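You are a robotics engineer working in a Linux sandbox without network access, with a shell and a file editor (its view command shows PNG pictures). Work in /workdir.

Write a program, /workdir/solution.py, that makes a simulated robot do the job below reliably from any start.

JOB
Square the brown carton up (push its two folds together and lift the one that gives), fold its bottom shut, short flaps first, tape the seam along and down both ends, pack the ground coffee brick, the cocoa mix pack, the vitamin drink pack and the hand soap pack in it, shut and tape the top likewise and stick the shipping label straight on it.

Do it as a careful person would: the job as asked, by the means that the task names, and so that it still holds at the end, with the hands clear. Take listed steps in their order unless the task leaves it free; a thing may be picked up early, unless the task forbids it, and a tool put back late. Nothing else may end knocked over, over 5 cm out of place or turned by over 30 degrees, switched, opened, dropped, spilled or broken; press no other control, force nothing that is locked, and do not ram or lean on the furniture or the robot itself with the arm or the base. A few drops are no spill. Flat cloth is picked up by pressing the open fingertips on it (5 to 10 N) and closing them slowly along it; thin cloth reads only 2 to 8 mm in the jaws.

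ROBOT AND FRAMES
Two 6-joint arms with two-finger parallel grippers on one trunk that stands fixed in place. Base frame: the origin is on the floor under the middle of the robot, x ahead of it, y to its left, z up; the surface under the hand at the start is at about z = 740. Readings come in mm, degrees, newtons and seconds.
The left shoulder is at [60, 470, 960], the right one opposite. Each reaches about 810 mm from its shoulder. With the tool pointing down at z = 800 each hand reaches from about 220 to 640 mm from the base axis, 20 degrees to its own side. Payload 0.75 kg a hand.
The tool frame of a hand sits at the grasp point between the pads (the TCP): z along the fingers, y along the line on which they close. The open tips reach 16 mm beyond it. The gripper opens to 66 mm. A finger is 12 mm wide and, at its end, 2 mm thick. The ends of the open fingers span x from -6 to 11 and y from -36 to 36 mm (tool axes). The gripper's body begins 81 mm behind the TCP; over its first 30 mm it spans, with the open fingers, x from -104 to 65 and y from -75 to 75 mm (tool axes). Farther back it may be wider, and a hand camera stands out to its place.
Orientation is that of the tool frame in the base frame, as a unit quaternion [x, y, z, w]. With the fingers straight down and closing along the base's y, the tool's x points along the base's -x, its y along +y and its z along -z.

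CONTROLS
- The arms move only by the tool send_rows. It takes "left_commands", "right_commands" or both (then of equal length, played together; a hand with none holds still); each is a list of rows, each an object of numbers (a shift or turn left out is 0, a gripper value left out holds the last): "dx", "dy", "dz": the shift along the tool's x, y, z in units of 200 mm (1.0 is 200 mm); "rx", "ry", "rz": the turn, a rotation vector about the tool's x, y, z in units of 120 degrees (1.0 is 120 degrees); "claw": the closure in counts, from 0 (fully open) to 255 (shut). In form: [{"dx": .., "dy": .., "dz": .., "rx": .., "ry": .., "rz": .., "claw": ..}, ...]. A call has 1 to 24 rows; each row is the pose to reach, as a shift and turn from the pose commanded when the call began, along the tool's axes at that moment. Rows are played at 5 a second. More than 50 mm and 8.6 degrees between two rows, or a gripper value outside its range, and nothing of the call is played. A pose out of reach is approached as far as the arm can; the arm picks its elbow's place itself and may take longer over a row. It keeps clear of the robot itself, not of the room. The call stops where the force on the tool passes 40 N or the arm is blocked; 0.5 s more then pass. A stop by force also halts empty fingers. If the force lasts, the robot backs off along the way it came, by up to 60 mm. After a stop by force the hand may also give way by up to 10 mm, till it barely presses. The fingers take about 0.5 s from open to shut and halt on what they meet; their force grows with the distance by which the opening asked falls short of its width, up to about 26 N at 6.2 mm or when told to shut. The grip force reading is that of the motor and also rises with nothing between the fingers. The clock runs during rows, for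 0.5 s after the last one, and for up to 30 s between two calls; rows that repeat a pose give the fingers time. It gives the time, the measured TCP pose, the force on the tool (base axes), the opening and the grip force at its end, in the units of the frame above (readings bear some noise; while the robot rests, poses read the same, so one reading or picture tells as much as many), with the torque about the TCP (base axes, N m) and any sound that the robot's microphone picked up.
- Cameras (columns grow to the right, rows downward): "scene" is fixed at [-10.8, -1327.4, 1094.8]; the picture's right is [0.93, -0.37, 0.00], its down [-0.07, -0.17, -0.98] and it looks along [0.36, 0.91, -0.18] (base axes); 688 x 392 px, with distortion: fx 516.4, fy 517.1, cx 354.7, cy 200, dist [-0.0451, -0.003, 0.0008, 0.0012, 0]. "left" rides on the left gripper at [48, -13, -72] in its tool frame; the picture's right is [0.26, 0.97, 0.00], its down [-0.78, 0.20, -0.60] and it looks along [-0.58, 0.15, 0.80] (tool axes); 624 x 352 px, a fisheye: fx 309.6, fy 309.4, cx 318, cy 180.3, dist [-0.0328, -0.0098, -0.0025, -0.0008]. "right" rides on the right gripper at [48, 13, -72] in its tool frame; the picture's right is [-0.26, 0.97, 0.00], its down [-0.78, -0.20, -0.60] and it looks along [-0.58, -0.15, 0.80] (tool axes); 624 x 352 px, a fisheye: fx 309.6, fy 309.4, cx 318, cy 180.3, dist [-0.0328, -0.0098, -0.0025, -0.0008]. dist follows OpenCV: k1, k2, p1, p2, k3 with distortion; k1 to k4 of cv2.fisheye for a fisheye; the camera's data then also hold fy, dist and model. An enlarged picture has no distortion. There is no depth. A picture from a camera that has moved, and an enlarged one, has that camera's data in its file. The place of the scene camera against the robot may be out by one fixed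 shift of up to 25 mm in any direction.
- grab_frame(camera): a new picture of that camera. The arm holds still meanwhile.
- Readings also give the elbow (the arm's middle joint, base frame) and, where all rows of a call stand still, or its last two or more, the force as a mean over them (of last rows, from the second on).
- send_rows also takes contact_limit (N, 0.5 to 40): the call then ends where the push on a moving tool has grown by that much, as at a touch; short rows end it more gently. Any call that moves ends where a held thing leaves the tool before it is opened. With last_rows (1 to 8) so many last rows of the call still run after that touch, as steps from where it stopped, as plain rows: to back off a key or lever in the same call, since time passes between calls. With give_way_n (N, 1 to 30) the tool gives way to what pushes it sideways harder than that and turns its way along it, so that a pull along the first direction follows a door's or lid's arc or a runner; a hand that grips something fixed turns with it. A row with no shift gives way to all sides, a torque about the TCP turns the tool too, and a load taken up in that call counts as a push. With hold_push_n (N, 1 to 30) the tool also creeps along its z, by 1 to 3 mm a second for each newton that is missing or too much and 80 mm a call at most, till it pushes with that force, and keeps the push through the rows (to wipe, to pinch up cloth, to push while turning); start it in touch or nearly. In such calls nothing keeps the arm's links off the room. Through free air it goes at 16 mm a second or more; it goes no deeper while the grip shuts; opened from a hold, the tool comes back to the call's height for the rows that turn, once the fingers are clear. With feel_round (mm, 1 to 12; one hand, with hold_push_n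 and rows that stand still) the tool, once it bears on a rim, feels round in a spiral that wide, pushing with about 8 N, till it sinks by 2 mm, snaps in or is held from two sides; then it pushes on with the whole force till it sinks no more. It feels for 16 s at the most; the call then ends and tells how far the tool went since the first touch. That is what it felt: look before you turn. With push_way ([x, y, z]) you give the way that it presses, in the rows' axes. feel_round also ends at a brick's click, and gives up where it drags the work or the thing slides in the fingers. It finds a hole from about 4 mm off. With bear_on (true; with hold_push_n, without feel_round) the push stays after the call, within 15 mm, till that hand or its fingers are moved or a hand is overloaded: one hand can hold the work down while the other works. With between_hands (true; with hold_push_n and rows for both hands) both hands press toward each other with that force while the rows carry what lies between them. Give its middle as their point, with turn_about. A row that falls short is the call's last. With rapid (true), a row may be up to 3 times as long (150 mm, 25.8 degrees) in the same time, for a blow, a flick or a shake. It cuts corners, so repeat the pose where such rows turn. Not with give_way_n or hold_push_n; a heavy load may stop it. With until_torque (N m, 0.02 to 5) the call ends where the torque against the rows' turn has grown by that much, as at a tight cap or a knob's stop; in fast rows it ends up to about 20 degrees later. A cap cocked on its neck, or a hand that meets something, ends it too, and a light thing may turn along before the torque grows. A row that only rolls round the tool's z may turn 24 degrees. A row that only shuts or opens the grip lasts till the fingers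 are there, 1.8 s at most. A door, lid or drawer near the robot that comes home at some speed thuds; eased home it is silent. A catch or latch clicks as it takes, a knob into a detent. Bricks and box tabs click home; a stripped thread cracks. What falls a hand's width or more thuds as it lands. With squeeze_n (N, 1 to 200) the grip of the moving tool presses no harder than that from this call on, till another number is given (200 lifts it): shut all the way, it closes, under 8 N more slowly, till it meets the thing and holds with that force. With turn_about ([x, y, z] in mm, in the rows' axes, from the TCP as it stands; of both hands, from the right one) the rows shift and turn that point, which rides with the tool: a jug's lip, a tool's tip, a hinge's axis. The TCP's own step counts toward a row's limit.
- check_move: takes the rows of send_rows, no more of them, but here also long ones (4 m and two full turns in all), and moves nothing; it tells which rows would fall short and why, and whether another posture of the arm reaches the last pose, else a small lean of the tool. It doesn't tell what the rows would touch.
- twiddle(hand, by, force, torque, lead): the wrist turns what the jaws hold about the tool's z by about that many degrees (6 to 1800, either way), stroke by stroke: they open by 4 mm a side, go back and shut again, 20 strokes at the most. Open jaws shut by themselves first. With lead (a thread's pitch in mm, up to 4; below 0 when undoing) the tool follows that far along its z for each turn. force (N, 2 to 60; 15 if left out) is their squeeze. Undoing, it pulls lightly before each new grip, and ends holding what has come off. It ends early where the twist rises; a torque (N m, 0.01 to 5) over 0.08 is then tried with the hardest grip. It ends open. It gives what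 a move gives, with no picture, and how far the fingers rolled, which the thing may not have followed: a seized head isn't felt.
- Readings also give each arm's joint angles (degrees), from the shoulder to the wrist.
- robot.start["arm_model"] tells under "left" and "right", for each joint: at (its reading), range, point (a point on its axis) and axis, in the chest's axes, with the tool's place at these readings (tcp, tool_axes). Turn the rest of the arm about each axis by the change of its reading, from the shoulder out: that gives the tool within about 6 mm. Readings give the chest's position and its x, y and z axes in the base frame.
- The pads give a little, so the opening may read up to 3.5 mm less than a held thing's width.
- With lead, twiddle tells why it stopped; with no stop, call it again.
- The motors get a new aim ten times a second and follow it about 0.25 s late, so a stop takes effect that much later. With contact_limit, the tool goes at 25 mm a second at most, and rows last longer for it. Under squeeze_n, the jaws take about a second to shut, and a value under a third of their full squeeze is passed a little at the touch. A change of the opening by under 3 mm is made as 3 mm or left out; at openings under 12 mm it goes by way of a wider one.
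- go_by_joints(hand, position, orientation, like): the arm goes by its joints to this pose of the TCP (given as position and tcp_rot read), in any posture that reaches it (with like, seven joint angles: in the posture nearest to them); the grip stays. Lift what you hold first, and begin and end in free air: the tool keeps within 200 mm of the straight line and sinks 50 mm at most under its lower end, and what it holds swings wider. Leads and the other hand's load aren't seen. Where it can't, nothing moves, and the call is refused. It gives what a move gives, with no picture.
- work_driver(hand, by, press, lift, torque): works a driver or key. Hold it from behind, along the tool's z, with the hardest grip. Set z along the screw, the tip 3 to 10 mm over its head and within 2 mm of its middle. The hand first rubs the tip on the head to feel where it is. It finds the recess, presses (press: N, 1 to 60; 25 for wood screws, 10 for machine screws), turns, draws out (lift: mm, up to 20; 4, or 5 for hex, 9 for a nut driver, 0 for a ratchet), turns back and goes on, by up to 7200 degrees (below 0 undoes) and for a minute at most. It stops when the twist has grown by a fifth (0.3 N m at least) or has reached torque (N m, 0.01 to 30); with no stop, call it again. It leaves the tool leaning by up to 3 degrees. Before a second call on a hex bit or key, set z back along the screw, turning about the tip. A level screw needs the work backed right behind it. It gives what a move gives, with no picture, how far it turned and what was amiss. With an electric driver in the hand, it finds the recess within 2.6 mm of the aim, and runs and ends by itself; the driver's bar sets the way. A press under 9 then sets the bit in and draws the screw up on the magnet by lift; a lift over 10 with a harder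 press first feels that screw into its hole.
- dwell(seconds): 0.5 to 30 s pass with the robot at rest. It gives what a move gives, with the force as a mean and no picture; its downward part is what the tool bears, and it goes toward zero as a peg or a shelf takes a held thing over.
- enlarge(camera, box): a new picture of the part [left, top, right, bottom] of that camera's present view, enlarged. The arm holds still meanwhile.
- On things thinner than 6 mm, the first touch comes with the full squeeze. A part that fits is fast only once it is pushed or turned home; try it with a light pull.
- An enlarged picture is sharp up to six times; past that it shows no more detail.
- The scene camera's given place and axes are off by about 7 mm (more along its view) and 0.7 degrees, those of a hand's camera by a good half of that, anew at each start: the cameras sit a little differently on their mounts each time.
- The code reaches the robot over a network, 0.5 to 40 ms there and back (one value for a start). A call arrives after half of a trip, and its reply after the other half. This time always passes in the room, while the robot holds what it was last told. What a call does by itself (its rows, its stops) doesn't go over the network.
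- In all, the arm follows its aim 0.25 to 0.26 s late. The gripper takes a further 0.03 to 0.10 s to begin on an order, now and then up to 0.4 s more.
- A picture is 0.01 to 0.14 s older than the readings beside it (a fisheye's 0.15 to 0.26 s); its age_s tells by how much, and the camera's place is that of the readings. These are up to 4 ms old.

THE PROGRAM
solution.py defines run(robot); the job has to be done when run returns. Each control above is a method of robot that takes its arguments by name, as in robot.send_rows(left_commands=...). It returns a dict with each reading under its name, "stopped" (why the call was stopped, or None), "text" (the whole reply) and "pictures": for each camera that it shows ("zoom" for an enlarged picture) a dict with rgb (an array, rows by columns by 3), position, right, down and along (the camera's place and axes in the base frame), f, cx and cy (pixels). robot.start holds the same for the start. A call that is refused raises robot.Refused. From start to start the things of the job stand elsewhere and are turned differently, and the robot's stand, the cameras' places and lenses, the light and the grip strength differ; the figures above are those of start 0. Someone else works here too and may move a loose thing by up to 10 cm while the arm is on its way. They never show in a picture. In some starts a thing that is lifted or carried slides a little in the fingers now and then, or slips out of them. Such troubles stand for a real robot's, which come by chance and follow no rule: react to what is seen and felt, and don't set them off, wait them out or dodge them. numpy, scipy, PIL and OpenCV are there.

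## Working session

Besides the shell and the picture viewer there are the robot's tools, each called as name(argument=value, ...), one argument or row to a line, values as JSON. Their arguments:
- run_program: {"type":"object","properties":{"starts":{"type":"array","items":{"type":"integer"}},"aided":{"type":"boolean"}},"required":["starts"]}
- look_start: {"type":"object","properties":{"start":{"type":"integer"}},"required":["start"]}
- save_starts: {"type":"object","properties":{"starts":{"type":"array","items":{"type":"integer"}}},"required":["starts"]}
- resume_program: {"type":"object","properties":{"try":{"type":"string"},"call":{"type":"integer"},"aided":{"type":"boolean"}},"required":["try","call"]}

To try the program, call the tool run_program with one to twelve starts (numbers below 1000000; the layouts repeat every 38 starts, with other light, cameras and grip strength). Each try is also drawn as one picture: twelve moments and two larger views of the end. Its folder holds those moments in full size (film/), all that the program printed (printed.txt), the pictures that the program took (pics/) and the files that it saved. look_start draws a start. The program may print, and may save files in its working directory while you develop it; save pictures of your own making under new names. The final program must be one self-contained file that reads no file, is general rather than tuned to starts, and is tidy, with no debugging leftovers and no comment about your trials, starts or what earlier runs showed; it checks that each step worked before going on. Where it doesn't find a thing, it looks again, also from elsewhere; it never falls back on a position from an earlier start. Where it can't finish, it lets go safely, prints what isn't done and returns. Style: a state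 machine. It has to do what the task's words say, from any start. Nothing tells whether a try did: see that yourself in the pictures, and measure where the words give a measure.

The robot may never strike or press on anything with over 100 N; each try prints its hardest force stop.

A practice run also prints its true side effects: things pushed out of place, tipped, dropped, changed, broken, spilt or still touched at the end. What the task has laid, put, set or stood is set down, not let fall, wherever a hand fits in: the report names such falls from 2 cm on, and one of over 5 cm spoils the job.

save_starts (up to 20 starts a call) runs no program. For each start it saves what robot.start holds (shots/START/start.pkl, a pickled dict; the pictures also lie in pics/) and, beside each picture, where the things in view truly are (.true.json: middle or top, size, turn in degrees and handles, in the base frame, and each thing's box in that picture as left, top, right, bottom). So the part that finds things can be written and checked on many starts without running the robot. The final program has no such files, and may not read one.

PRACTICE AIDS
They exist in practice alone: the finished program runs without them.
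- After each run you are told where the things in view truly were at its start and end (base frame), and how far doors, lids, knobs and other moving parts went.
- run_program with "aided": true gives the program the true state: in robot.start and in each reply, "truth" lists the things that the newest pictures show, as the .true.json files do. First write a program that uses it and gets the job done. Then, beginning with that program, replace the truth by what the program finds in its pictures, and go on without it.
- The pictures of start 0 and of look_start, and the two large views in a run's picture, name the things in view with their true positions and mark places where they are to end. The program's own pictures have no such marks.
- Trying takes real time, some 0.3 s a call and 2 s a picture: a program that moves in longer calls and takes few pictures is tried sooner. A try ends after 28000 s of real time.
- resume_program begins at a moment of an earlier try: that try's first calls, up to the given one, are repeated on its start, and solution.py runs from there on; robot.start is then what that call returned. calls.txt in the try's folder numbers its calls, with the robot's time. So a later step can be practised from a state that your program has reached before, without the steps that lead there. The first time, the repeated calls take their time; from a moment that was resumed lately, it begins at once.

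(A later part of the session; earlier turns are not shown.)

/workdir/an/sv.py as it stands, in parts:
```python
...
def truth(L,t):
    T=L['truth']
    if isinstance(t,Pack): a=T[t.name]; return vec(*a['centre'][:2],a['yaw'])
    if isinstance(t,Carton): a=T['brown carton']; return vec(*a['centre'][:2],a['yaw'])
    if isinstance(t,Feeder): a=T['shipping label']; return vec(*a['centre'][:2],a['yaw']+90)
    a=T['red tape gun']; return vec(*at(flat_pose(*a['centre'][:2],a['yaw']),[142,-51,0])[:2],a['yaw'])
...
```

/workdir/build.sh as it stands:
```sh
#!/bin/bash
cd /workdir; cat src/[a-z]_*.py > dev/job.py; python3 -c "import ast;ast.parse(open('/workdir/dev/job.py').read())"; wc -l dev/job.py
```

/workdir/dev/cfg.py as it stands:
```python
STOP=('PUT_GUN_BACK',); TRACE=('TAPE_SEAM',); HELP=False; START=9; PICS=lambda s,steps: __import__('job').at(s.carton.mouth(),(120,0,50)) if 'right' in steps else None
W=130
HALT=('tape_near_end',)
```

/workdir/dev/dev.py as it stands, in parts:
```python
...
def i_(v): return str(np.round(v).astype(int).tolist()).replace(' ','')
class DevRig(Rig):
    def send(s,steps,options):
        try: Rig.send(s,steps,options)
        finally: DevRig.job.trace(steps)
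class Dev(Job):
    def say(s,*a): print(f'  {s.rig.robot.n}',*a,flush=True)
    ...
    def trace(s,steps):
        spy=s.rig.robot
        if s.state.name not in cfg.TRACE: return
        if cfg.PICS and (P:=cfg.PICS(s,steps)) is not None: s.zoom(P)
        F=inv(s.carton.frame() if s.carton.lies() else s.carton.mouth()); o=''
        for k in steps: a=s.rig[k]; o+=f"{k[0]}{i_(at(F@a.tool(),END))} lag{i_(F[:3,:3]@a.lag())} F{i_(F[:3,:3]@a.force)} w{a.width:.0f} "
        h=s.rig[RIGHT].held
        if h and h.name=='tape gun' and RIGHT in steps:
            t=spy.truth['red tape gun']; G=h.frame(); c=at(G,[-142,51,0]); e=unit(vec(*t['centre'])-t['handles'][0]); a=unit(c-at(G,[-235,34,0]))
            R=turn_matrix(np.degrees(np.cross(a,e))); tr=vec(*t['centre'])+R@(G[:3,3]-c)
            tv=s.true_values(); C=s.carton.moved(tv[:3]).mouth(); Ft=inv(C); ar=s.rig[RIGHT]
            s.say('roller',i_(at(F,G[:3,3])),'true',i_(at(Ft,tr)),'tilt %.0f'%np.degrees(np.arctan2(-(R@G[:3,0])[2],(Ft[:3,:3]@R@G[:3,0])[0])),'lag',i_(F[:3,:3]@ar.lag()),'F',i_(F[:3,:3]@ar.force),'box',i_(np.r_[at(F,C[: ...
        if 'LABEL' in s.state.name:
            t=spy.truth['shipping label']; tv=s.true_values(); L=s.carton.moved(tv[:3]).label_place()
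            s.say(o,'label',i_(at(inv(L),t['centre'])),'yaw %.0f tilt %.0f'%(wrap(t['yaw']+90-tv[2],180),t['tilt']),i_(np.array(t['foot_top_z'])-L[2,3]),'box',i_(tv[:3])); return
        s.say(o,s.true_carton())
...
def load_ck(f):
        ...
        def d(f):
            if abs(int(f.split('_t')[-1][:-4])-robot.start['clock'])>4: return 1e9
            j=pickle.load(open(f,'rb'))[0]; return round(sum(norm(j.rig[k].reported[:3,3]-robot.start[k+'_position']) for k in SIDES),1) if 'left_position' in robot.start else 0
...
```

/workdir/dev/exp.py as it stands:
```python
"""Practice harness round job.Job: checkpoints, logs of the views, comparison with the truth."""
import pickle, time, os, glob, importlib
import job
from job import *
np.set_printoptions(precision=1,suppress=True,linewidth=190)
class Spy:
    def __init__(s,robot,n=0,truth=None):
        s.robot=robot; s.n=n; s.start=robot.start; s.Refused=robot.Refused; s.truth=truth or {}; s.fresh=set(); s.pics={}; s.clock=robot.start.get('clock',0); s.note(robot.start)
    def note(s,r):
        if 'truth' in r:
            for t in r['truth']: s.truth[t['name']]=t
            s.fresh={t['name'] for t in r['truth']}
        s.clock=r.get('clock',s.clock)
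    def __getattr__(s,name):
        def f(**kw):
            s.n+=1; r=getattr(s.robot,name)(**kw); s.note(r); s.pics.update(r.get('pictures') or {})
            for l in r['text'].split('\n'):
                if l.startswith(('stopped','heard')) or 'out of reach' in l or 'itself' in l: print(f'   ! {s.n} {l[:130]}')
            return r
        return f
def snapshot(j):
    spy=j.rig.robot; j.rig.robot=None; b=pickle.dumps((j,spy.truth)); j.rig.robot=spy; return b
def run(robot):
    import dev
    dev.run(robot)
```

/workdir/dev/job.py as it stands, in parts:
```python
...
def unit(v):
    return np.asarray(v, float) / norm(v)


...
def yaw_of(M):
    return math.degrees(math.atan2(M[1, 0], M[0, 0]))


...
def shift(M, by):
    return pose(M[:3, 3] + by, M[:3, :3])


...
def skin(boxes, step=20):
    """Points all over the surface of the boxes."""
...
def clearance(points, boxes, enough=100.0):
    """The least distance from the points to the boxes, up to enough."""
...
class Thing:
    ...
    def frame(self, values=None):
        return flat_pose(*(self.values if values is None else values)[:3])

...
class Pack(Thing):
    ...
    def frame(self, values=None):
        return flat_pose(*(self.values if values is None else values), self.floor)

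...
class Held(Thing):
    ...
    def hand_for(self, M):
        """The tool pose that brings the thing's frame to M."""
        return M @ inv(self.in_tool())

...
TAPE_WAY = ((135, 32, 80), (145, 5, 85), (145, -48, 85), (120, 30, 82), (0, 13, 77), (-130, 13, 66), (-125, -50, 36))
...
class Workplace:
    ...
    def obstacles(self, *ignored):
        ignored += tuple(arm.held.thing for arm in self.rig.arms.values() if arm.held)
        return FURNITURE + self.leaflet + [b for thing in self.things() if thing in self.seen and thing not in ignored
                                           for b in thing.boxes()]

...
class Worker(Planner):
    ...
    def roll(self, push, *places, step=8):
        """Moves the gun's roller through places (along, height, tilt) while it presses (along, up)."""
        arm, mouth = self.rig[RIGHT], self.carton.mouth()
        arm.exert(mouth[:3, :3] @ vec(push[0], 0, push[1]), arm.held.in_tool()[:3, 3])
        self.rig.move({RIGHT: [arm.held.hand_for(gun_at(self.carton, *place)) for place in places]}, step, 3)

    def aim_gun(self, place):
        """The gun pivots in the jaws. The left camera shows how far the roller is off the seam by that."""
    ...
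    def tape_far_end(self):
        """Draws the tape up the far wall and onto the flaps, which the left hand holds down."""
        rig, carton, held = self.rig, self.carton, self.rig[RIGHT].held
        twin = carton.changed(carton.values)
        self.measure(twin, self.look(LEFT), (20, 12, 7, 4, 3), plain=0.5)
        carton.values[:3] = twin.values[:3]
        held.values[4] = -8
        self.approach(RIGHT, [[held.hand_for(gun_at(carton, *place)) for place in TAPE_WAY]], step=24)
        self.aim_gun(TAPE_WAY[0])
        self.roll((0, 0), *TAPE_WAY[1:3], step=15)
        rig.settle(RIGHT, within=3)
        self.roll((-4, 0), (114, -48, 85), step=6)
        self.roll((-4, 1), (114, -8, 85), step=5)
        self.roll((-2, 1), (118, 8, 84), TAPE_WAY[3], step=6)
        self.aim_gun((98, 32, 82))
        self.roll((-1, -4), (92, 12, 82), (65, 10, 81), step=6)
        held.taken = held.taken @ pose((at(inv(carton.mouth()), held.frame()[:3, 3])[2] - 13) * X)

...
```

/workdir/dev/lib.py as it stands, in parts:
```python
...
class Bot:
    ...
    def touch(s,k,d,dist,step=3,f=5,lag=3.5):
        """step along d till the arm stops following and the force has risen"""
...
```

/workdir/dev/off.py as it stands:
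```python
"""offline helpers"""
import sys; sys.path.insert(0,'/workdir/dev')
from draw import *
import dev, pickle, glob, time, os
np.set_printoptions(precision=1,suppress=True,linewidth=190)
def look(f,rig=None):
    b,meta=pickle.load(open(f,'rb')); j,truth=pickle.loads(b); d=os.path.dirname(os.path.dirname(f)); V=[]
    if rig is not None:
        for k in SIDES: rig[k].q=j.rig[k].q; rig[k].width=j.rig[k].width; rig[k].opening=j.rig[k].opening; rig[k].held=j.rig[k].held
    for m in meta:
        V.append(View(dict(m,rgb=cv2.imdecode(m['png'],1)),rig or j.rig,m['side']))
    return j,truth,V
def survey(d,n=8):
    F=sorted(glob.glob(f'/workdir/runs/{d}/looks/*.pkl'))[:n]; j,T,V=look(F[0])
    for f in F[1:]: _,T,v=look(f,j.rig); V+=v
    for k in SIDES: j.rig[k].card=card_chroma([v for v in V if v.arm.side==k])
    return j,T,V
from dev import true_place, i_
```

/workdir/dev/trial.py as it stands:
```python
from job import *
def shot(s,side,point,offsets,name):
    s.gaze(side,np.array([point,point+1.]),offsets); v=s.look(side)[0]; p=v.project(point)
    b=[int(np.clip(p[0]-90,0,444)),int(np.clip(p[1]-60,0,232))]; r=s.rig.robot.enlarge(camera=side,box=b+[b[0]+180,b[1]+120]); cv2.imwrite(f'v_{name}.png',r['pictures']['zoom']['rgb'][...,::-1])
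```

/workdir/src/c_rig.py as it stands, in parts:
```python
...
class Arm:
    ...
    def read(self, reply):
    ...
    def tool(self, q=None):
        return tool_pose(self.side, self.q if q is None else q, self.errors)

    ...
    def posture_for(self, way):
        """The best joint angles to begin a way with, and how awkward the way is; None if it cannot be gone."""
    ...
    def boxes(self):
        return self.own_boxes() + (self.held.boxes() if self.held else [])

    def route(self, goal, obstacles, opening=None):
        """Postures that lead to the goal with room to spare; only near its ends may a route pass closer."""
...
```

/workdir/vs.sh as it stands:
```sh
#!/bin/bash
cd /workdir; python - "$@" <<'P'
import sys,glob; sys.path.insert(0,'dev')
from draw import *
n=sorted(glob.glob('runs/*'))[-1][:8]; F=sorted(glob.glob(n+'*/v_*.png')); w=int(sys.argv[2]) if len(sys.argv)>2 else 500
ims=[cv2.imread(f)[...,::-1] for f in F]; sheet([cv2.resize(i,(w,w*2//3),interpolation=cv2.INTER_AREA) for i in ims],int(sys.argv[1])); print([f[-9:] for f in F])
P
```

resume_program(
  try="096_start9",
  call=260,
  aided=true,
)

```text
start 9: the program ran to its end; ended at 510 s after 32 calls; force stops 0; side effects: wj carton back bottom is still touched; wj carton front bottom is still touched; wj gun is still touched; picture: runs/097_start9/film.png
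truly, at the start (base frame, mm): brown carton middle [468.0, -40.0, 742.0], turned -77.0 degrees; ground coffee brick middle [324.0, 148.0, 760.0], turned -87.0 degrees; brown carton inside top [425.0, -50.0, 818.0], turned -77.0 degrees; cocoa mix pack middle [317.0, 331.0, 758.0], turned 101.0 degrees; vitamin drink pack middle [435.0, 164.0, 755.0], turned -99.0 degrees; hand soap pack middle [412.0, 307.0, 755.0], turned -136.0 degrees; shipping label middle [552.0, 179.0, 815.0], turned -72.0 degrees; label feeder middle [576.0, 187.0, 777.0], turned -72.0 degrees; brown carton left bottom flap middle [378.0, -24.0, 748.0], turned to 0.0 degrees (shut 90.0, open 0.0); brown carton front bottom flap middle [382.0, -60.0, 742.0], turned to 0.0 degrees (shut 90.0, open 0.0); brown carton left wall middle [460.0, -6.0, 748.0], turned to 2.0 degrees (shut 90.0, open 0.0); brown carton left top flap middle [543.0, 13.0, 748.0], turned to 0.0 degrees (shut 90.0, open 0.0); brown carton back bottom flap middle [415.0, -206.0, 751.0], turned to 0.0 degrees (shut 90.0, open 0.0); brown carton right bottom flap middle [426.0, -239.0, 744.0], turned to -0.0 degrees (shut 90.0, open 0.0); brown carton front top flap middle [555.0, -20.0, 742.0], turned to 0.0 degrees (shut 90.0, open 0.0); brown carton back wall middle [501.0, -186.0, 751.0], turned to 178.0 degrees (shut 90.0, open 0.0)
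truly, at the end (base frame, mm): brown carton middle [373.0, -6.0, 866.0], turned 176.0 degrees; ground coffee brick middle [534.0, 392.0, 760.0], turned 31.0 degrees; brown carton inside top [368.0, -82.0, 911.0], turned 176.0 degrees; cocoa mix pack middle [317.0, 331.0, 758.0], turned 101.0 degrees; vitamin drink pack middle [366.0, 467.0, 755.0], turned 31.0 degrees; hand soap pack middle [412.0, 307.0, 755.0], turned -136.0 degrees; shipping label middle [552.0, 179.0, 815.0], turned -72.0 degrees; brown carton right bottom flap middle [291.0, -78.0, 913.0], turned to 90.0 degrees (shut 90.0, open 0.0); red tape gun middle [452.0, -91.0, 1079.0], turned 7.0 degrees; brown carton front bottom flap middle [371.0, -44.0, 917.0], turned to 90.3 degrees (shut 90.0, open 0.0); brown carton back bottom flap middle [358.0, -120.0, 917.0], turned to 90.3 degrees (shut 90.0, open 0.0); brown carton right wall middle [253.0, -74.0, 866.0], turned to 87.4 degrees (shut 90.0, open 0.0); brown carton back wall middle [355.0, -158.0, 866.0], turned to 92.6 degrees (shut 90.0, open 0.0); brown carton left bottom flap middle [438.0, -86.0, 913.0], turned to 90.0 degrees (shut 90.0, open 0.0); brown carton right top flap middle [253.0, -73.0, 781.0], turned to 0.0 degrees (shut 90.0, open 0.0); brown carton left wall middle [476.0, -91.0, 866.0], turned to 87.4 degrees (shut 90.0, open 0.0)
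truly, parts that move: brown carton left bottom flap turns from 90 (shut) to 0 (open) degrees: 0 at the start, 0 to 131.9 on the way, 90 at the end; brown carton front bottom flap turns from 90 (shut) to 0 (open) degrees: 0 at the start, -54.5 to 90.3 on the way, 90.3 at the end; brown carton left wall turns from 90 (shut) to 0 (open) degrees: 2 at the start, 2 to 135 on the way, 87.4 at the end; brown carton left top flap turns from 90 (shut) to 0 (open) degrees: 0 at the start, 0 to 0 on the way, 0 at the end; brown carton back bottom flap turns from 90 (shut) to 0 (open) degrees: 0 at the start, -54.9 to 90.7 on the way, 90.3 at the end; brown carton right bottom flap turns from 90 (shut) to 0 (open) degrees: -0 at the start, -0 to 131.8 on the way, 90 at the end; brown carton front top flap turns from 90 (shut) to 0 (open) degrees: 0 at the start, -3 to 1.3 on the way, -2.7 at the end; brown carton back wall turns from 90 (shut) to 0 (open) degrees: 178 at the start, 45 to 178 on the way, 92.6 at the end
```

```bash
cd /workdir && cat runs/097_start9/out.txt | cut -c1-150 | head -34; ./vs.sh 5 300
```

```text
0.4 from /workdir/runs/096_start9/ck/0260_TAPE_SEAM_t477.pkl
260 t=477 TAPE_SEAM
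  264 roller [351,-60,281] true [374,-67,277] tilt 26 lag [198,-256,44] F [-5,0,-6] box [2,1,1,66]
  266 roller [162,11,95] true [170,34,101] tilt 85 lag [58,-37,57] F [2,2,-3] box [2,1,1,66]
  268 roller [134,2,37] true [131,28,38] tilt 80 lag [0,1,5] F [7,4,-1] box [2,1,1,66]
  270 roller [134,2,36] true [131,28,37] tilt 80 lag [0,1,5] F [7,4,-1] box [2,1,1,66]
  272 roller [133,0,31] true [130,27,32] tilt 80 lag [-1,0,-1] F [6,4,-1] box [2,1,1,66]
   aim -26.0
  276 roller [134,0,32] true [132,4,32] tilt 79 lag [-1,-1,0] F [-7,-4,-9] box [2,1,1,66]
   aim -1.0
  280 roller [144,-3,-50] true [143,0,-50] tilt 84 lag [0,-2,-2] F [8,5,-3] box [2,1,1,66]
  282 roller [108,-1,-51] true [126,2,-54] tilt 80 lag [-2,0,-4] F [10,4,-3] box [2,1,1,66]
  284 roller [108,1,-7] true [126,3,-10] tilt 79 lag [-3,0,0] F [-3,-5,-6] box [2,1,1,66]
  286 roller [110,3,28] true [107,5,26] tilt 83 lag [-5,2,-2] F [1,0,-6] box [2,1,1,66]
  288 roller [97,-2,29] true [95,0,27] tilt 82 lag [0,0,-3] F [6,5,-1] box [2,1,1,66]
   aim 0.0
   ! 291 heard: rip, rip
  292 roller [64,1,16] true [63,2,13] tilt 80 lag [-2,-1,6] F [5,4,6] box [2,1,1,66]
['v_264.png', 'v_266.png', 'v_268.png', 'v_270.png', 'v_272.png', 'v_276.png', 'v_280.png', 'v_282.png', 'v_284.png', 'v_286.png', 'v_288.png', 'v_292.png']
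```

View /workdir/pics/s.png

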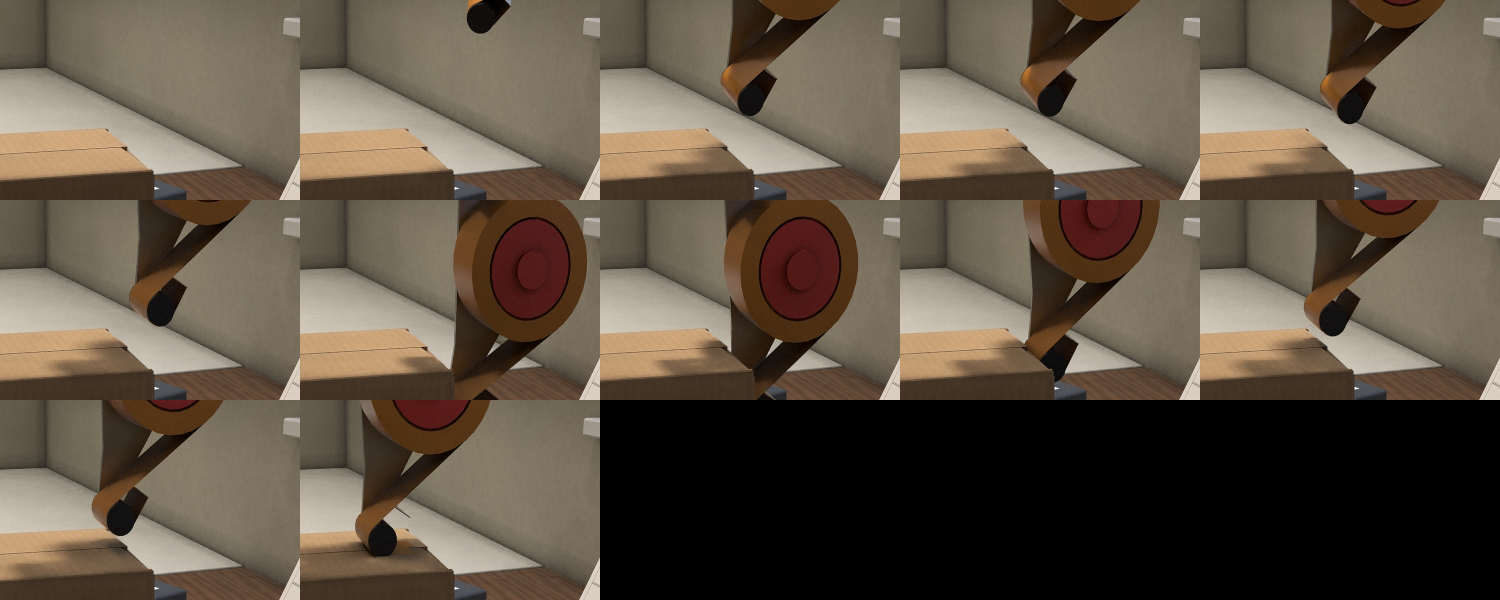

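```bash
cd /workdir && python3 - <<'E'
import sys
sys.path.insert(0,'an'); from sub import *
sub('h',"""        self.roll((-4, 0), (114, -48, 85), step=6)
        self.roll((-4, 1), (114, -8, 85), step=5)
        self.roll((-2, 1), (118, 8, 84), TAPE_WAY[3], step=6)
        self.aim_gun((98, 32, 82))
        self.roll((-1, -4), (92, 12, 82), (65, 10, 81), step=6)""","""        self.roll((-4, 0), (114, -48, 85), (94, -48, 94), step=6)
        self.roll((-4, 1), (94, -8, 94), step=5)
        self.roll((-2, 1), (112, 8, 86), TAPE_WAY[3], step=6)
        self.aim_gun((104, 32, 82))
        self.roll((-1, -4), (102, 12, 82), (65, 10, 81), step=6)""")
E
./build.sh; sed -i 's/PICS=.*/PICS=None/' dev/cfg.py; cat dev/cfg.py; sed -i "s/'F',i_(F\[:3,:3\]@ar.force),'box'/'w%.1f'%ar.width,'box'/" dev/dev.py
```

```text
2582 dev/job.py
STOP=('PUT_GUN_BACK',); TRACE=('TAPE_SEAM',); HELP=False; START=9; PICS=None
W=130
HALT=('tape_near_end',)
```

resume_program(
  try="096_start9",
  call=260,
  aided=true,
)

```text
start 9: the program ran to its end; ended at 512 s after 22 calls; force stops 0; side effects: wj carton back bottom is still touched; wj carton front bottom is still touched; wj gun is still touched; picture: runs/098_start9/film.png
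truly, at the start (base frame, mm): brown carton middle [468.0, -40.0, 742.0], turned -77.0 degrees; ground coffee brick middle [324.0, 148.0, 760.0], turned -87.0 degrees; brown carton inside top [425.0, -50.0, 818.0], turned -77.0 degrees; cocoa mix pack middle [317.0, 331.0, 758.0], turned 101.0 degrees; vitamin drink pack middle [435.0, 164.0, 755.0], turned -99.0 degrees; hand soap pack middle [412.0, 307.0, 755.0], turned -136.0 degrees; shipping label middle [552.0, 179.0, 815.0], turned -72.0 degrees; label feeder middle [576.0, 187.0, 777.0], turned -72.0 degrees; brown carton left bottom flap middle [378.0, -24.0, 748.0], turned to 0.0 degrees (shut 90.0, open 0.0); brown carton front bottom flap middle [382.0, -60.0, 742.0], turned to 0.0 degrees (shut 90.0, open 0.0); brown carton left wall middle [460.0, -6.0, 748.0], turned to 2.0 degrees (shut 90.0, open 0.0); brown carton left top flap middle [543.0, 13.0, 748.0], turned to 0.0 degrees (shut 90.0, open 0.0); brown carton back bottom flap middle [415.0, -206.0, 751.0], turned to 0.0 degrees (shut 90.0, open 0.0); brown carton right bottom flap middle [426.0, -239.0, 744.0], turned to -0.0 degrees (shut 90.0, open 0.0); brown carton front top flap middle [555.0, -20.0, 742.0], turned to 0.0 degrees (shut 90.0, open 0.0); brown carton back wall middle [501.0, -186.0, 751.0], turned to 178.0 degrees (shut 90.0, open 0.0)
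truly, at the end (base frame, mm): brown carton middle [373.0, -6.0, 866.0], turned 176.0 degrees; ground coffee brick middle [534.0, 392.0, 760.0], turned 31.0 degrees; brown carton inside top [368.0, -82.0, 911.0], turned 176.0 degrees; cocoa mix pack middle [317.0, 331.0, 758.0], turned 101.0 degrees; vitamin drink pack middle [366.0, 467.0, 755.0], turned 31.0 degrees; hand soap pack middle [412.0, 307.0, 755.0], turned -136.0 degrees; shipping label middle [552.0, 179.0, 815.0], turned -72.0 degrees; brown carton right bottom flap middle [291.0, -78.0, 913.0], turned to 90.0 degrees (shut 90.0, open 0.0); brown carton front bottom flap middle [371.0, -44.0, 917.0], turned to 90.3 degrees (shut 90.0, open 0.0); brown carton back bottom flap middle [358.0, -120.0, 917.0], turned to 90.3 degrees (shut 90.0, open 0.0); red tape gun middle [455.0, -96.0, 1079.0], turned -7.0 degrees; brown carton right wall middle [253.0, -74.0, 866.0], turned to 87.4 degrees (shut 90.0, open 0.0); brown carton back wall middle [355.0, -158.0, 866.0], turned to 92.6 degrees (shut 90.0, open 0.0); brown carton left bottom flap middle [438.0, -86.0, 913.0], turned to 90.0 degrees (shut 90.0, open 0.0); brown carton right top flap middle [253.0, -73.0, 781.0], turned to 0.0 degrees (shut 90.0, open 0.0); brown carton left wall middle [476.0, -91.0, 866.0], turned to 87.4 degrees (shut 90.0, open 0.0)
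truly, parts that move: brown carton left bottom flap turns from 90 (shut) to 0 (open) degrees: 0 at the start, 0 to 90 on the way, 90 at the end; brown carton front bottom flap turns from 90 (shut) to 0 (open) degrees: 0 at the start, 0 to 90.3 on the way, 90.3 at the end; brown carton left wall turns from 90 (shut) to 0 (open) degrees: 2 at the start, 2 to 87.4 on the way, 87.4 at the end; brown carton left top flap turns from 90 (shut) to 0 (open) degrees: 0 at the start, 0 to 0 on the way, 0 at the end; brown carton back bottom flap turns from 90 (shut) to 0 (open) degrees: 0 at the start, 0 to 90.3 on the way, 90.3 at the end; brown carton right bottom flap turns from 90 (shut) to 0 (open) degrees: -0 at the start, -0 to 90 on the way, 90 at the end; brown carton front top flap turns from 90 (shut) to 0 (open) degrees: 0 at the start, 0 to 0 on the way, 0 at the end; brown carton back wall turns from 90 (shut) to 0 (open) degrees: 178 at the start, 92.6 to 178 on the way, 92.6 at the end
```

```bash
cd /workdir && cat runs/098_start9/out.txt | cut -c1-150 | tail -16
```

```text
  266 roller [133,3,37] true [134,31,32] tilt 79 lag [-1,1,5] w21.8 box [2,1,1,66]
  267 roller [133,1,31] true [131,29,26] tilt 80 lag [-1,1,-1] w21.8 box [2,1,1,66]
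   aim -29.0
  270 roller [135,-1,31] true [134,1,25] tilt 80 lag [0,-1,-1] w21.8 box [2,1,1,66]
   aim 0.0
  273 roller [144,-4,-51] true [144,-3,-57] tilt 85 lag [0,-2,-3] w21.8 box [2,1,1,66]
  274 roller [146,-1,-49] true [145,0,-55] tilt 84 lag [1,-1,-1] w21.8 box [2,1,1,66]
  275 roller [97,-2,-48] true [125,-2,-60] tilt 84 lag [0,-2,1] w24.4 box [2,1,1,66]
   ! 276 heard: rip, rip
  276 roller [95,0,-6] true [125,0,-19] tilt 84 lag [0,-1,2] w24.8 box [2,1,1,66]
  277 roller [111,8,31] true [112,7,21] tilt 83 lag [-5,6,1] w21.8 box [2,1,1,66]
  278 roller [104,3,31] true [105,1,20] tilt 81 lag [1,3,-1] w21.8 box [2,1,1,66]
  279 roller [104,0,31] true [105,-4,19] tilt 81 lag [-2,0,-1] w21.4 box [2,1,1,66]
   aim -1.0
   ! 282 heard: rip, rip
  282 roller [68,1,27] true [71,-8,13] tilt 78 lag [-3,-3,17] w21.8 box [2,1,1,66]
```

```bash
cd /workdir
cat > an/drop.py <<'E'
import sys; sys.path.insert(0,'/workdir/dev')
from off import *
for a in sys.argv[1:]:
    r,n=a.split('@'); F=sorted(glob.glob(f'runs/{r}/ck/*')); i=[k for k,f in enumerate(F) if int(f.split('/')[-1][:4])>=int(n)][0]
    for f in F[i-1:i+2]:
        j,T=dev.load_ck(f); a=j.rig[RIGHT]; t=T['red tape gun']; M=a.tool()
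        print(f[5:],'w',a.width,'tcp',i_(M[:3,3]),'z',np.round(M[:3,2],1),'gun',i_(t['centre']),'yaw',t['yaw'],'tilt',t['tilt'],'in tool: c',i_(at(inv(M),t['centre'])),'h',i_(at(inv(M),t['handles'][0])), 'held' if a.held else '', i_(a.held.values) if a.held else '')
print('nominal',i_(at(inv(GUN_GRIP),[-142,51,0])),i_(at(inv(GUN_GRIP),[-235,34,0])))
E
python3 an/drop.py 096_start10@329 096_start12@330 096_start5@490 096_start9@1049 096_start3@330 | cut -c1-220
```

```text
096_start10/ck/0326_PUT_GUN_BACK_t577.pkl w 23.5 tcp [125,13,1164] z [ 0.7  0.5 -0.6] gun [157,-8,1140] yaw -18.0 tilt 91 in tool: c [36,-13,24] h [-29,-7,-46] held [0,0,0,0,-17,0]
096_start10/ck/0329_RECOVER_t592.pkl w 0.0 tcp [424,-626,830] z [ 0.5  0.2 -0.9] gun [456,-603,769] yaw 33.0 tilt 0 in tool: c [2,-5,72] h [-76,21,26] held [0,0,0,0,0,0]
096_start10/ck/0336_PUT_GUN_BACK_t604.pkl w 19.9 tcp [423,-397,1069] z [ 0.1  0.  -1. ] gun [456,-603,769] yaw 33.0 tilt 0 in tool: c [-8,-208,300] h [63,-271,296]  
096_start12/ck/0328_PUT_GUN_BACK_t568.pkl w 22.8 tcp [158,-21,1162] z [ 0.5  0.8 -0.4] gun [191,-39,1138] yaw -12.0 tilt 90 in tool: c [41,-12,11] h [-40,-1,-37] held [0,0,0,0,-2,0]
096_start12/ck/0330_RECOVER_t576.pkl w 0.0 tcp [452,-498,821] z [ 0.5  0.1 -0.9] gun [521,-485,769] yaw 19.0 tilt 0 in tool: c [33,0,81] h [-44,31,35] held [0,0,0,0,0,0]
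096_start12/ck/0338_PUT_GUN_BACK_t590.pkl w 19.9 tcp [431,-392,1071] z [ 0.1  0.  -1. ] gun [521,-485,769] yaw 19.0 tilt 0 in tool: c [-79,-96,304] h [-1,-150,297]  
096_start5/ck/0488_PUT_GUN_BACK_t852.pkl w 23.4 tcp [142,-28,1163] z [ 0.5  0.8 -0.4] gun [184,-49,1134] yaw -13.0 tilt 90 in tool: c [50,-16,17] h [-30,-10,-32] held [0,0,0,0,-3,0]
096_start5/ck/0490_RECOVER_t861.pkl w 0.0 tcp [516,-455,963] z [ 0.6  0.1 -0.8] gun [764,-446,768] yaw 99.0 tilt 178 in tool: c [11,75,306] h [-73,118,298] held [0,0,0,0,0,0]
096_start5/ck/0496_PUT_GUN_BACK_t870.pkl w 20.0 tcp [422,-394,1070] z [ 0. -0. -1.] gun [764,-447,767] yaw 100.0 tilt 176 in tool: c [-335,-48,312] h [-335,-143,318]  
096_start9/ck/1046_TAPE_SEAM_t1861.pkl w 22.1 tcp [440,-442,812] z [ 0.5  0.1 -0.9] gun [479,-414,811] yaw 14.0 tilt 17 in tool: c [39,-18,23] h [-25,0,-44] held [0,0,0,0,0,0]
096_start9/ck/1049_RECOVER_t1865.pkl w 0.0 tcp [509,-433,873] z [ 0.6  0.2 -0.8] gun [495,-434,769] yaw 18.0 tilt 0 in tool: c [-72,-25,72] h [-147,-23,14] held [0,0,0,0,-8,0]
096_start9/ck/1056_PUT_GUN_BACK_t1880.pkl w 20.1 tcp [427,-393,1073] z [ 0.1 -0.  -1. ] gun [495,-434,769] yaw 18.0 tilt 0 in tool: c [-51,-36,308] h [31,-84,304]  
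096_start3/ck/0323_PUT_GUN_BACK_t566.pkl w 23.3 tcp [109,-30,1161] z [ 0.5  0.7 -0.4] gun [144,-45,1136] yaw -15.0 tilt 89 in tool: c [40,-12,17] h [-40,-4,-31] held [0,0,0,0,-4,0]
096_start3/ck/0337_CHECK_TAPE_t591.pkl w 65.9 tcp [393,-577,906] z [ 0.7 -0.  -0.8] gun [438,-573,769] yaw 9.0 tilt 0 in tool: c [-52,-22,133] h [-126,-9,75]  
096_start3/ck/0355_TURN_OVER_t618.pkl w 65.9 tcp [233,-106,1100] z [ 0.2  0.5 -0.8] gun [438,-573,769] yaw 9.0 tilt 0 in tool: c [-464,-391,47] h [-402,-457,16]  
nominal [40,-17,11] [-41,0,-35]
```

View /workdir/runs/096_start5/film.png

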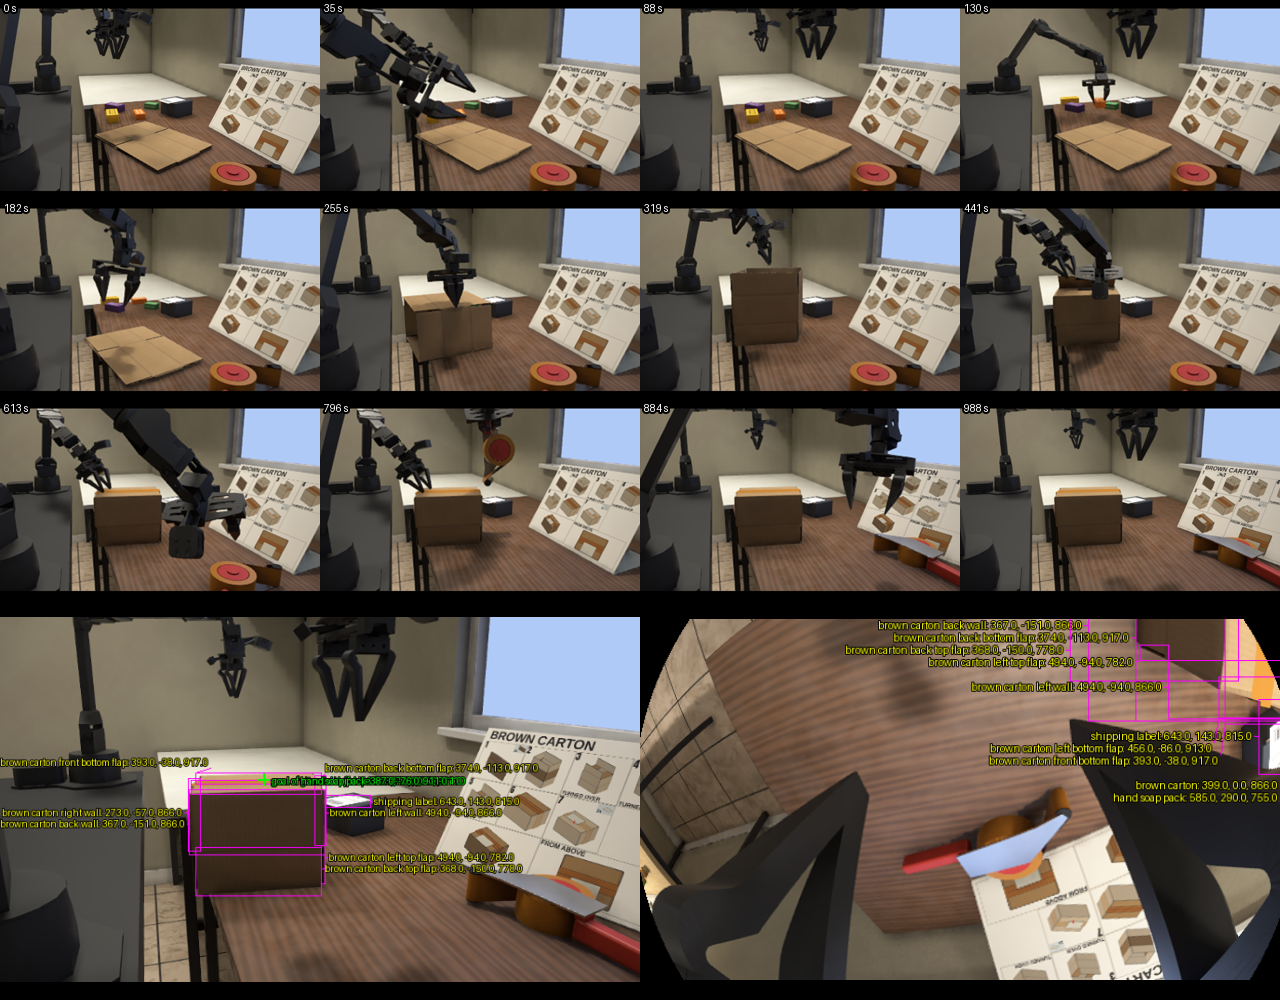

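```bash
cd /workdir && cat > dev/cfg.py <<'E'
STOP=('CHECK_TAPE','RECOVER'); TRACE=('PUT_GUN_BACK',); HELP=False; START=10; PICS=None; FINE=0
E
python3 - <<'E'
s=open('/workdir/dev/dev.py').read()
s=s.replace("""        try: Rig.send(s,steps,options)
        finally: DevRig.job.trace(steps)""","""        n=len(next(iter(steps.values()))); k=getattr(cfg,'FINE',0) or n
        for i in range(0,n,k):
            try: Rig.send(s,{a:b[i:i+k] for a,b in steps.items()},options)
            finally: DevRig.job.trace(steps)""")
s=s.replace("""        if h and h.name=='tape gun' and RIGHT in steps:""","""        if h and h.name=='tape gun' and s.state.name!='TAPE_SEAM':
            t=spy.truth['red tape gun']; M=inv(s.rig[RIGHT].tool()); c,hd=at(M,t['centre']),at(M,t['handles'][0]); d=unit((c-hd)*(1,0,1))
            s.say('roller gun z %.0f tilt %d'%(t['centre'][2],t['tilt']),'pivot %.0f along %.0f depth %.0f'%(np.degrees(np.arctan2(d[2],d[0]))-30,-hd@d,hd[0]*d[2]-hd[2]*d[0]),'y %.0f %.0f'%(c[1],hd[1]),'w',s.rig[RIGHT].width,'g',i_(10*M[:3,:3]@-Z),'red tape gun' in spy.fresh); return
        if h and h.name=='tape gun' and RIGHT in steps:""")
open('/workdir/dev/dev.py','w').write(s)
E
sed -n 324,331p runs/096_start10/calls.txt
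```

```text
324 572.5 s send_rows
325 574.0 s send_rows
326 577.1 s send_rows
327 582.7 s send_rows
328 588.4 s send_rows
329 591.6 s send_rows
330 592.7 s send_rows
331 595.0 s send_rows
```

resume_program(
  try="096_start10",
  call=326,
  aided=true,
)

```text
start 10: the program ran to its end; ended at 592 s after 3 calls; force stops 0; side effects: none; picture: runs/099_start10/film.png
truly, at the start (base frame, mm): ground coffee brick middle [343.0, -39.0, 760.0], turned 64.0 degrees; brown carton inside top [456.0, -205.0, 818.0], turned -92.0 degrees; cocoa mix pack middle [369.0, 133.0, 758.0], turned -84.0 degrees; vitamin drink pack middle [469.0, 3.0, 755.0], turned 89.0 degrees; hand soap pack middle [564.0, 131.0, 755.0], turned 123.0 degrees; shipping label middle [563.0, -12.0, 815.0], turned -85.0 degrees; brown carton left bottom flap middle [417.0, -169.0, 748.0], turned to 0.0 degrees (shut 90.0, open 0.0); brown carton front bottom flap middle [412.0, -204.0, 742.0], turned to 0.0 degrees (shut 90.0, open 0.0); brown carton back bottom flap middle [407.0, -354.0, 751.0], turned to 0.0 degrees (shut 90.0, open 0.0); brown carton left wall middle [502.0, -172.0, 748.0], turned to 2.0 degrees (shut 90.0, open 0.0); brown carton back wall middle [496.0, -357.0, 751.0], turned to 178.0 degrees (shut 90.0, open 0.0); brown carton left top flap middle [587.0, -175.0, 748.0], turned to 0.0 degrees (shut 90.0, open 0.0); brown carton front top flap middle [590.0, -210.0, 742.0], turned to 0.0 degrees (shut 90.0, open 0.0); brown carton back top flap middle [585.0, -360.0, 751.0], turned to 0.0 degrees (shut 90.0, open 0.0); label feeder middle [589.0, -10.0, 777.0], turned -85.0 degrees
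truly, at the end (base frame, mm): brown carton middle [379.0, 5.0, 866.0], turned 162.0 degrees; ground coffee brick middle [317.0, 242.0, 760.0], turned 151.0 degrees; brown carton inside top [355.0, -68.0, 911.0], turned 162.0 degrees; cocoa mix pack middle [542.0, 290.0, 758.0], turned 1.0 degrees; vitamin drink pack middle [499.0, 198.0, 755.0], turned -179.0 degrees; hand soap pack middle [407.0, 287.0, 755.0], turned -179.0 degrees; shipping label middle [563.0, -12.0, 815.0], turned -85.0 degrees; red tape gun middle [461.0, -621.0, 769.0], turned 32.0 degrees; carton leaflet middle [810.0, -384.0, 873.0], turned -104.0 degrees
truly, parts that move: brown carton left bottom flap turns from 90 (shut) to 0 (open) degrees: 0 at the start, 0 to 132.4 on the way, 90 at the end; brown carton front bottom flap turns from 90 (shut) to 0 (open) degrees: 0 at the start, -44.9 to 90.3 on the way, 90.3 at the end; brown carton back bottom flap turns from 90 (shut) to 0 (open) degrees: 0 at the start, -41.2 to 90.7 on the way, 90.1 at the end; brown carton left wall turns from 90 (shut) to 0 (open) degrees: 2 at the start, 2 to 135 on the way, 87.4 at the end; brown carton back wall turns from 90 (shut) to 0 (open) degrees: 178 at the start, 45 to 178 on the way, 92.6 at the end; brown carton left top flap turns from 90 (shut) to 0 (open) degrees: 0 at the start, 0 to 0 on the way, 0 at the end; brown carton front top flap turns from 90 (shut) to 0 (open) degrees: 0 at the start, -5.5 to 2.5 on the way, -1.6 at the end; brown carton back top flap turns from 90 (shut) to 0 (open) degrees: 0 at the start, 0 to 5 on the way, 1 at the end
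```

```bash
cd /workdir && cat runs/099_start10/out.txt | cut -c1-150 | tail -26
```

```text
0.6 from /workdir/runs/096_start10/ck/0326_PUT_GUN_BACK_t577.pkl
326 t=577 PUT_GUN_BACK
  327 roller gun z 1082 tilt 82 pivot 18 along 51 depth 8 y -10 -4 w 23.5 g [5,3,8] True
  328 roller gun z 908 tilt 47 pivot 18 along 47 depth 13 y -14 4 w 21.8 g [-1,-4,9] True
   ! 329 stopped in row 13 (right hand): the held thing left the tool; the commanded pose is now the measured one
  329 roller gun z 769 tilt 0 pivot 1 along 56 depth -61 y 13 38 w 0.0 g [-5,0,9] True
PUT_GUN_BACK: stopped in row 13 (right hand): the held thing left the tool; the commanded pose is now the measured one
329 t=592 RECOVER
```

```bash
cd /workdir && sed -i 's/FINE=0/FINE=3/' dev/cfg.py
```

```text
(no output)
```

resume_program(
  try="096_start10",
  call=326,
  aided=true,
)

```text
start 10: the program ran to its end; ended at 612 s after 34 calls; force stops 0; side effects: none; picture: runs/100_start10/film.png
truly, at the start (base frame, mm): ground coffee brick middle [343.0, -39.0, 760.0], turned 64.0 degrees; brown carton inside top [456.0, -205.0, 818.0], turned -92.0 degrees; cocoa mix pack middle [369.0, 133.0, 758.0], turned -84.0 degrees; vitamin drink pack middle [469.0, 3.0, 755.0], turned 89.0 degrees; hand soap pack middle [564.0, 131.0, 755.0], turned 123.0 degrees; shipping label middle [563.0, -12.0, 815.0], turned -85.0 degrees; brown carton left bottom flap middle [417.0, -169.0, 748.0], turned to 0.0 degrees (shut 90.0, open 0.0); brown carton front bottom flap middle [412.0, -204.0, 742.0], turned to 0.0 degrees (shut 90.0, open 0.0); brown carton back bottom flap middle [407.0, -354.0, 751.0], turned to 0.0 degrees (shut 90.0, open 0.0); brown carton left wall middle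 [502.0, -172.0, 748.0], turned to 2.0 degrees (shut 90.0, open 0.0); brown carton back wall middle [496.0, -357.0, 751.0], turned to 178.0 degrees (shut 90.0, open 0.0); brown carton left top flap middle [587.0, -175.0, 748.0], turned to 0.0 degrees (shut 90.0, open 0.0); brown carton front top flap middle [590.0, -210.0, 742.0], turned to 0.0 degrees (shut 90.0, open 0.0); brown carton back top flap middle [585.0, -360.0, 751.0], turned to 0.0 degrees (shut 90.0, open 0.0); label feeder middle [589.0, -10.0, 777.0], turned -85.0 degrees
truly, at the end (base frame, mm): brown carton middle [379.0, 5.0, 866.0], turned 162.0 degrees; ground coffee brick middle [317.0, 242.0, 760.0], turned 151.0 degrees; brown carton inside top [355.0, -68.0, 911.0], turned 162.0 degrees; cocoa mix pack middle [542.0, 290.0, 758.0], turned 1.0 degrees; vitamin drink pack middle [499.0, 198.0, 755.0], turned -179.0 degrees; hand soap pack middle [407.0, 287.0, 755.0], turned -179.0 degrees; shipping label middle [563.0, -12.0, 815.0], turned -85.0 degrees; red tape gun middle [454.0, -588.0, 769.0], turned 28.0 degrees
truly, parts that move: brown carton left bottom flap turns from 90 (shut) to 0 (open) degrees: 0 at the start, 0 to 90 on the way, 90 at the end; brown carton front bottom flap turns from 90 (shut) to 0 (open) degrees: 0 at the start, 0 to 90.3 on the way, 90.3 at the end; brown carton back bottom flap turns from 90 (shut) to 0 (open) degrees: 0 at the start, 0 to 90.1 on the way, 90.1 at the end; brown carton left wall turns from 90 (shut) to 0 (open) degrees: 2 at the start, 2 to 87.4 on the way, 87.4 at the end; brown carton back wall turns from 90 (shut) to 0 (open) degrees: 178 at the start, 92.6 to 178 on the way, 92.6 at the end; brown carton left top flap turns from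 90 (shut) to 0 (open) degrees: 0 at the start, 0 to 0 on the way, 0 at the end; brown carton front top flap turns from 90 (shut) to 0 (open) degrees: 0 at the start, -1.6 to 0 on the way, -1.6 at the end; brown carton back top flap turns from 90 (shut) to 0 (open) degrees: 0 at the start, 0 to 0 on the way, 0 at the end
```

```bash
cd /workdir && cat runs/100_start10/out.txt | cut -c1-150 | tail -26
```

```text
  334 roller gun z 1082 tilt 82 pivot 18 along 50 depth 8 y -13 -0 w 22.3 g [5,3,8] True
  335 roller gun z 1070 tilt 82 pivot 19 along 51 depth 7 y -13 -0 w 22.3 g [5,2,8] True
  336 roller gun z 1064 tilt 83 pivot 18 along 50 depth 7 y -12 0 w 22.3 g [6,1,8] True
  337 roller gun z 1048 tilt 83 pivot 18 along 50 depth 7 y -11 1 w 22.3 g [6,0,8] True
  338 roller gun z 1009 tilt 78 pivot 18 along 49 depth 8 y -11 2 w 22.3 g [5,-2,9] True
  339 roller gun z 977 tilt 73 pivot 18 along 48 depth 10 y -11 2 w 22.3 g [4,-3,9] True
  340 roller gun z 950 tilt 65 pivot 18 along 47 depth 10 y -11 2 w 22.1 g [2,-4,9] True
  341 roller gun z 926 tilt 56 pivot 19 along 47 depth 12 y -12 3 w 22.1 g [0,-5,9] True
  342 roller gun z 906 tilt 47 pivot 18 along 46 depth 12 y -12 3 w 22.1 g [-1,-4,9] True
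  343 roller gun z 889 tilt 38 pivot 18 along 46 depth 13 y -14 2 w 22.1 g [-3,-4,9] True
  344 roller gun z 874 tilt 29 pivot 18 along 45 depth 13 y -15 0 w 22.1 g [-4,-3,9] True
  345 roller gun z 860 tilt 22 pivot 18 along 45 depth 14 y -16 0 w 22.1 g [-5,-1,9] True
  346 roller gun z 841 tilt 18 pivot 19 along 46 depth 14 y -17 -2 w 22.1 g [-5,0,9] True
  347 roller gun z 814 tilt 18 pivot 19 along 46 depth 14 y -17 -1 w 22.1 g [-5,0,9] True
  348 roller gun z 812 tilt 18 pivot 19 along 45 depth 14 y -17 -2 w 22.1 g [-5,0,9] True
  350 see tape g BAD 12/28 [3,-2,7,-2,-12,0] by [3,-2,7,-2,-12,0] err[15,-1,-5]
  351 roller gun z 782 tilt 5 pivot 5 along 46 depth 10 y -18 0 w 21.8 g [-5,0,9] True
  352 roller gun z 781 tilt 5 pivot 5 along 46 depth 10 y -18 -0 w 21.8 g [-5,0,9] True
  353 roller gun z 769 tilt 0 pivot 0 along 47 depth 9 y -18 -0 w 21.8 g [-5,0,9] True
  354 r[247,-495,-173] lag[1,-1,0] F[-3,1,7] w42  T[379,5,866] yaw 162 tilt 90 bB90 bT5 fB90 fT-2 lB90 lW87 rB90
  355 r[232,-507,-142] lag[3,6,-13] F[3,0,-2] w42  T[379,5,866] yaw 162 tilt 90 bB90 bT5 fB90 fT-2 lB90 lW87 rB90
  356 r[228,-512,-132] lag[-1,0,-2] F[4,-1,-3] w42  T[379,5,866] yaw 162 tilt 90 bB90 bT5 fB90 fT-2 lB90 lW87 rB90
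  357 r[235,-486,-49] lag[5,-11,-30] F[3,-1,-2] w66  T[379,5,866] yaw 162 tilt 90 bB90 bT5 fB90 fT-2 lB90 lW87 rB90
  358 r[232,-476,-22] lag[1,-2,-4] F[4,-2,-1] w66  T[379,5,866] yaw 162 tilt 90 bB90 bT5 fB90 fT-2 lB90 lW87 rB90
  360 see tape g 56/73 [599,-569,28] by [-2,6,3] err[-5,-3,0]
360 t=612 CHECK_TAPE
```

```bash
cd /workdir && cat > an/drop2.py <<'E'
import sys; sys.path.insert(0,'/workdir/dev')
from off import *
j,T=dev.load_ck('runs/096_start5/ck/0488_PUT_GUN_BACK_t852.pkl')
print(T['carton leaflet']); print([(i_(M[:3,3]),i_(h)) for M,h in j.leaflet], i_(j.gun_place[:3,3]), yaw_of(j.gun_place))
a=j.rig[RIGHT]; h=a.held; h.values[:]=0
way=[shift(h.hand_for(j.gun_place),55*Z),h.hand_for(j.gun_place)]
_,q=a.posture_for(way); r=a.route(q,j.obstacles()+j.rig[LEFT].boxes()); r=[a.goal_q]+r; print(len(r))
for A,B in zip(r,r[1:]):
  for t in np.linspace(0,1,9):
    a.q=A+t*(B-A); h.values[4]=-8
    print(i_(a.tool()[:3,3]),'roller',i_(h.frame()[:3,3]),'tilt %.0f'%np.degrees(np.arccos(h.frame()[2,2])),'leaflet %.0f'%clearance(skin(h.boxes()),j.leaflet))
E
python3 an/drop2.py
```

```text
{'name': 'carton leaflet', 'centre': [831.0, -281.0, 873.0], 'size': [420.0, 193.0, 265.0], 'yaw': -87.0, 'tilt': 0, 'foot_top_z': [740.0, 1005.0]}
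[('[878,-440,858]', '[75,50,165]'), ('[874,-356,858]', '[75,50,165]'), ('[870,-272,858]', '[75,50,165]'), ('[866,-188,858]', '[75,50,165]'), ('[862,-104,858]', '[75,50,165]'), ('[822,148,858]', '[75,50,165]')] [660,-515,769] 20.5733266684149
5
[140,-27,1163] roller [235,-38,997] tilt 94 leaflet 100
[140,-27,1163] roller [235,-38,997] tilt 94 leaflet 100
[140,-27,1163] roller [235,-38,997] tilt 94 leaflet 100
[140,-27,1163] roller [235,-38,998] tilt 94 leaflet 100
[140,-27,1164] roller [235,-38,998] tilt 94 leaflet 100
[140,-27,1164] roller [235,-38,998] tilt 94 leaflet 100
[140,-27,1164] roller [235,-38,998] tilt 94 leaflet 100
[140,-27,1164] roller [235,-38,998] tilt 94 leaflet 100
[140,-27,1164] roller [235,-38,998] tilt 94 leaflet 100
[140,-27,1164] roller [235,-38,998] tilt 94 leaflet 100
[174,-34,1178] roller [244,-30,1000] tilt 100 leaflet 100
[207,-44,1193] roller [255,-21,1009] tilt 105 leaflet 100
[239,-57,1210] roller [268,-11,1026] tilt 109 leaflet 100
[269,-74,1228] roller [284,-2,1052] tilt 113 leaflet 100
[298,-95,1248] roller [303,4,1085] tilt 116 leaflet 100
[324,-120,1269] roller [325,5,1124] tilt 118 leaflet 100
[347,-147,1291] roller [348,1,1170] tilt 119 leaflet 100
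[366,-178,1315] roller [371,-11,1221] tilt 120 leaflet 100
[366,-178,1315] roller [371,-11,1221] tilt 120 leaflet 100
[425,-208,1252] roller [432,-35,1170] tilt 105 leaflet 100
[471,-251,1187] roller [491,-72,1122] tilt 90 leaflet 100
[503,-302,1123] roller [545,-121,1076] tilt 75 leaflet 100
[520,-358,1061] roller [593,-183,1031] tilt 60 leaflet 100
[523,-413,1003] roller [632,-256,986] tilt 45 leaflet 100
[514,-464,951] roller [657,-338,941] tilt 30 leaflet 100
[496,-510,905] roller [667,-426,895] tilt 16 leaflet 100
[472,-549,865] roller [660,-515,847] tilt 8 leaflet 100
[472,-549,865] roller [660,-515,847] tilt 8 leaflet 100
[473,-549,859] roller [660,-515,841] tilt 8 leaflet 98
[474,-549,853] roller [661,-514,836] tilt 8 leaflet 96
[474,-548,847] roller [661,-514,830] tilt 8 leaflet 93
[474,-548,841] roller [661,-514,824] tilt 8 leaflet 90
[474,-549,834] roller [661,-514,817] tilt 8 leaflet 88
[474,-549,828] roller [661,-514,811] tilt 8 leaflet 86
[473,-549,822] roller [661,-515,805] tilt 8 leaflet 84
[472,-549,816] roller [660,-515,798] tilt 8 leaflet 82
```

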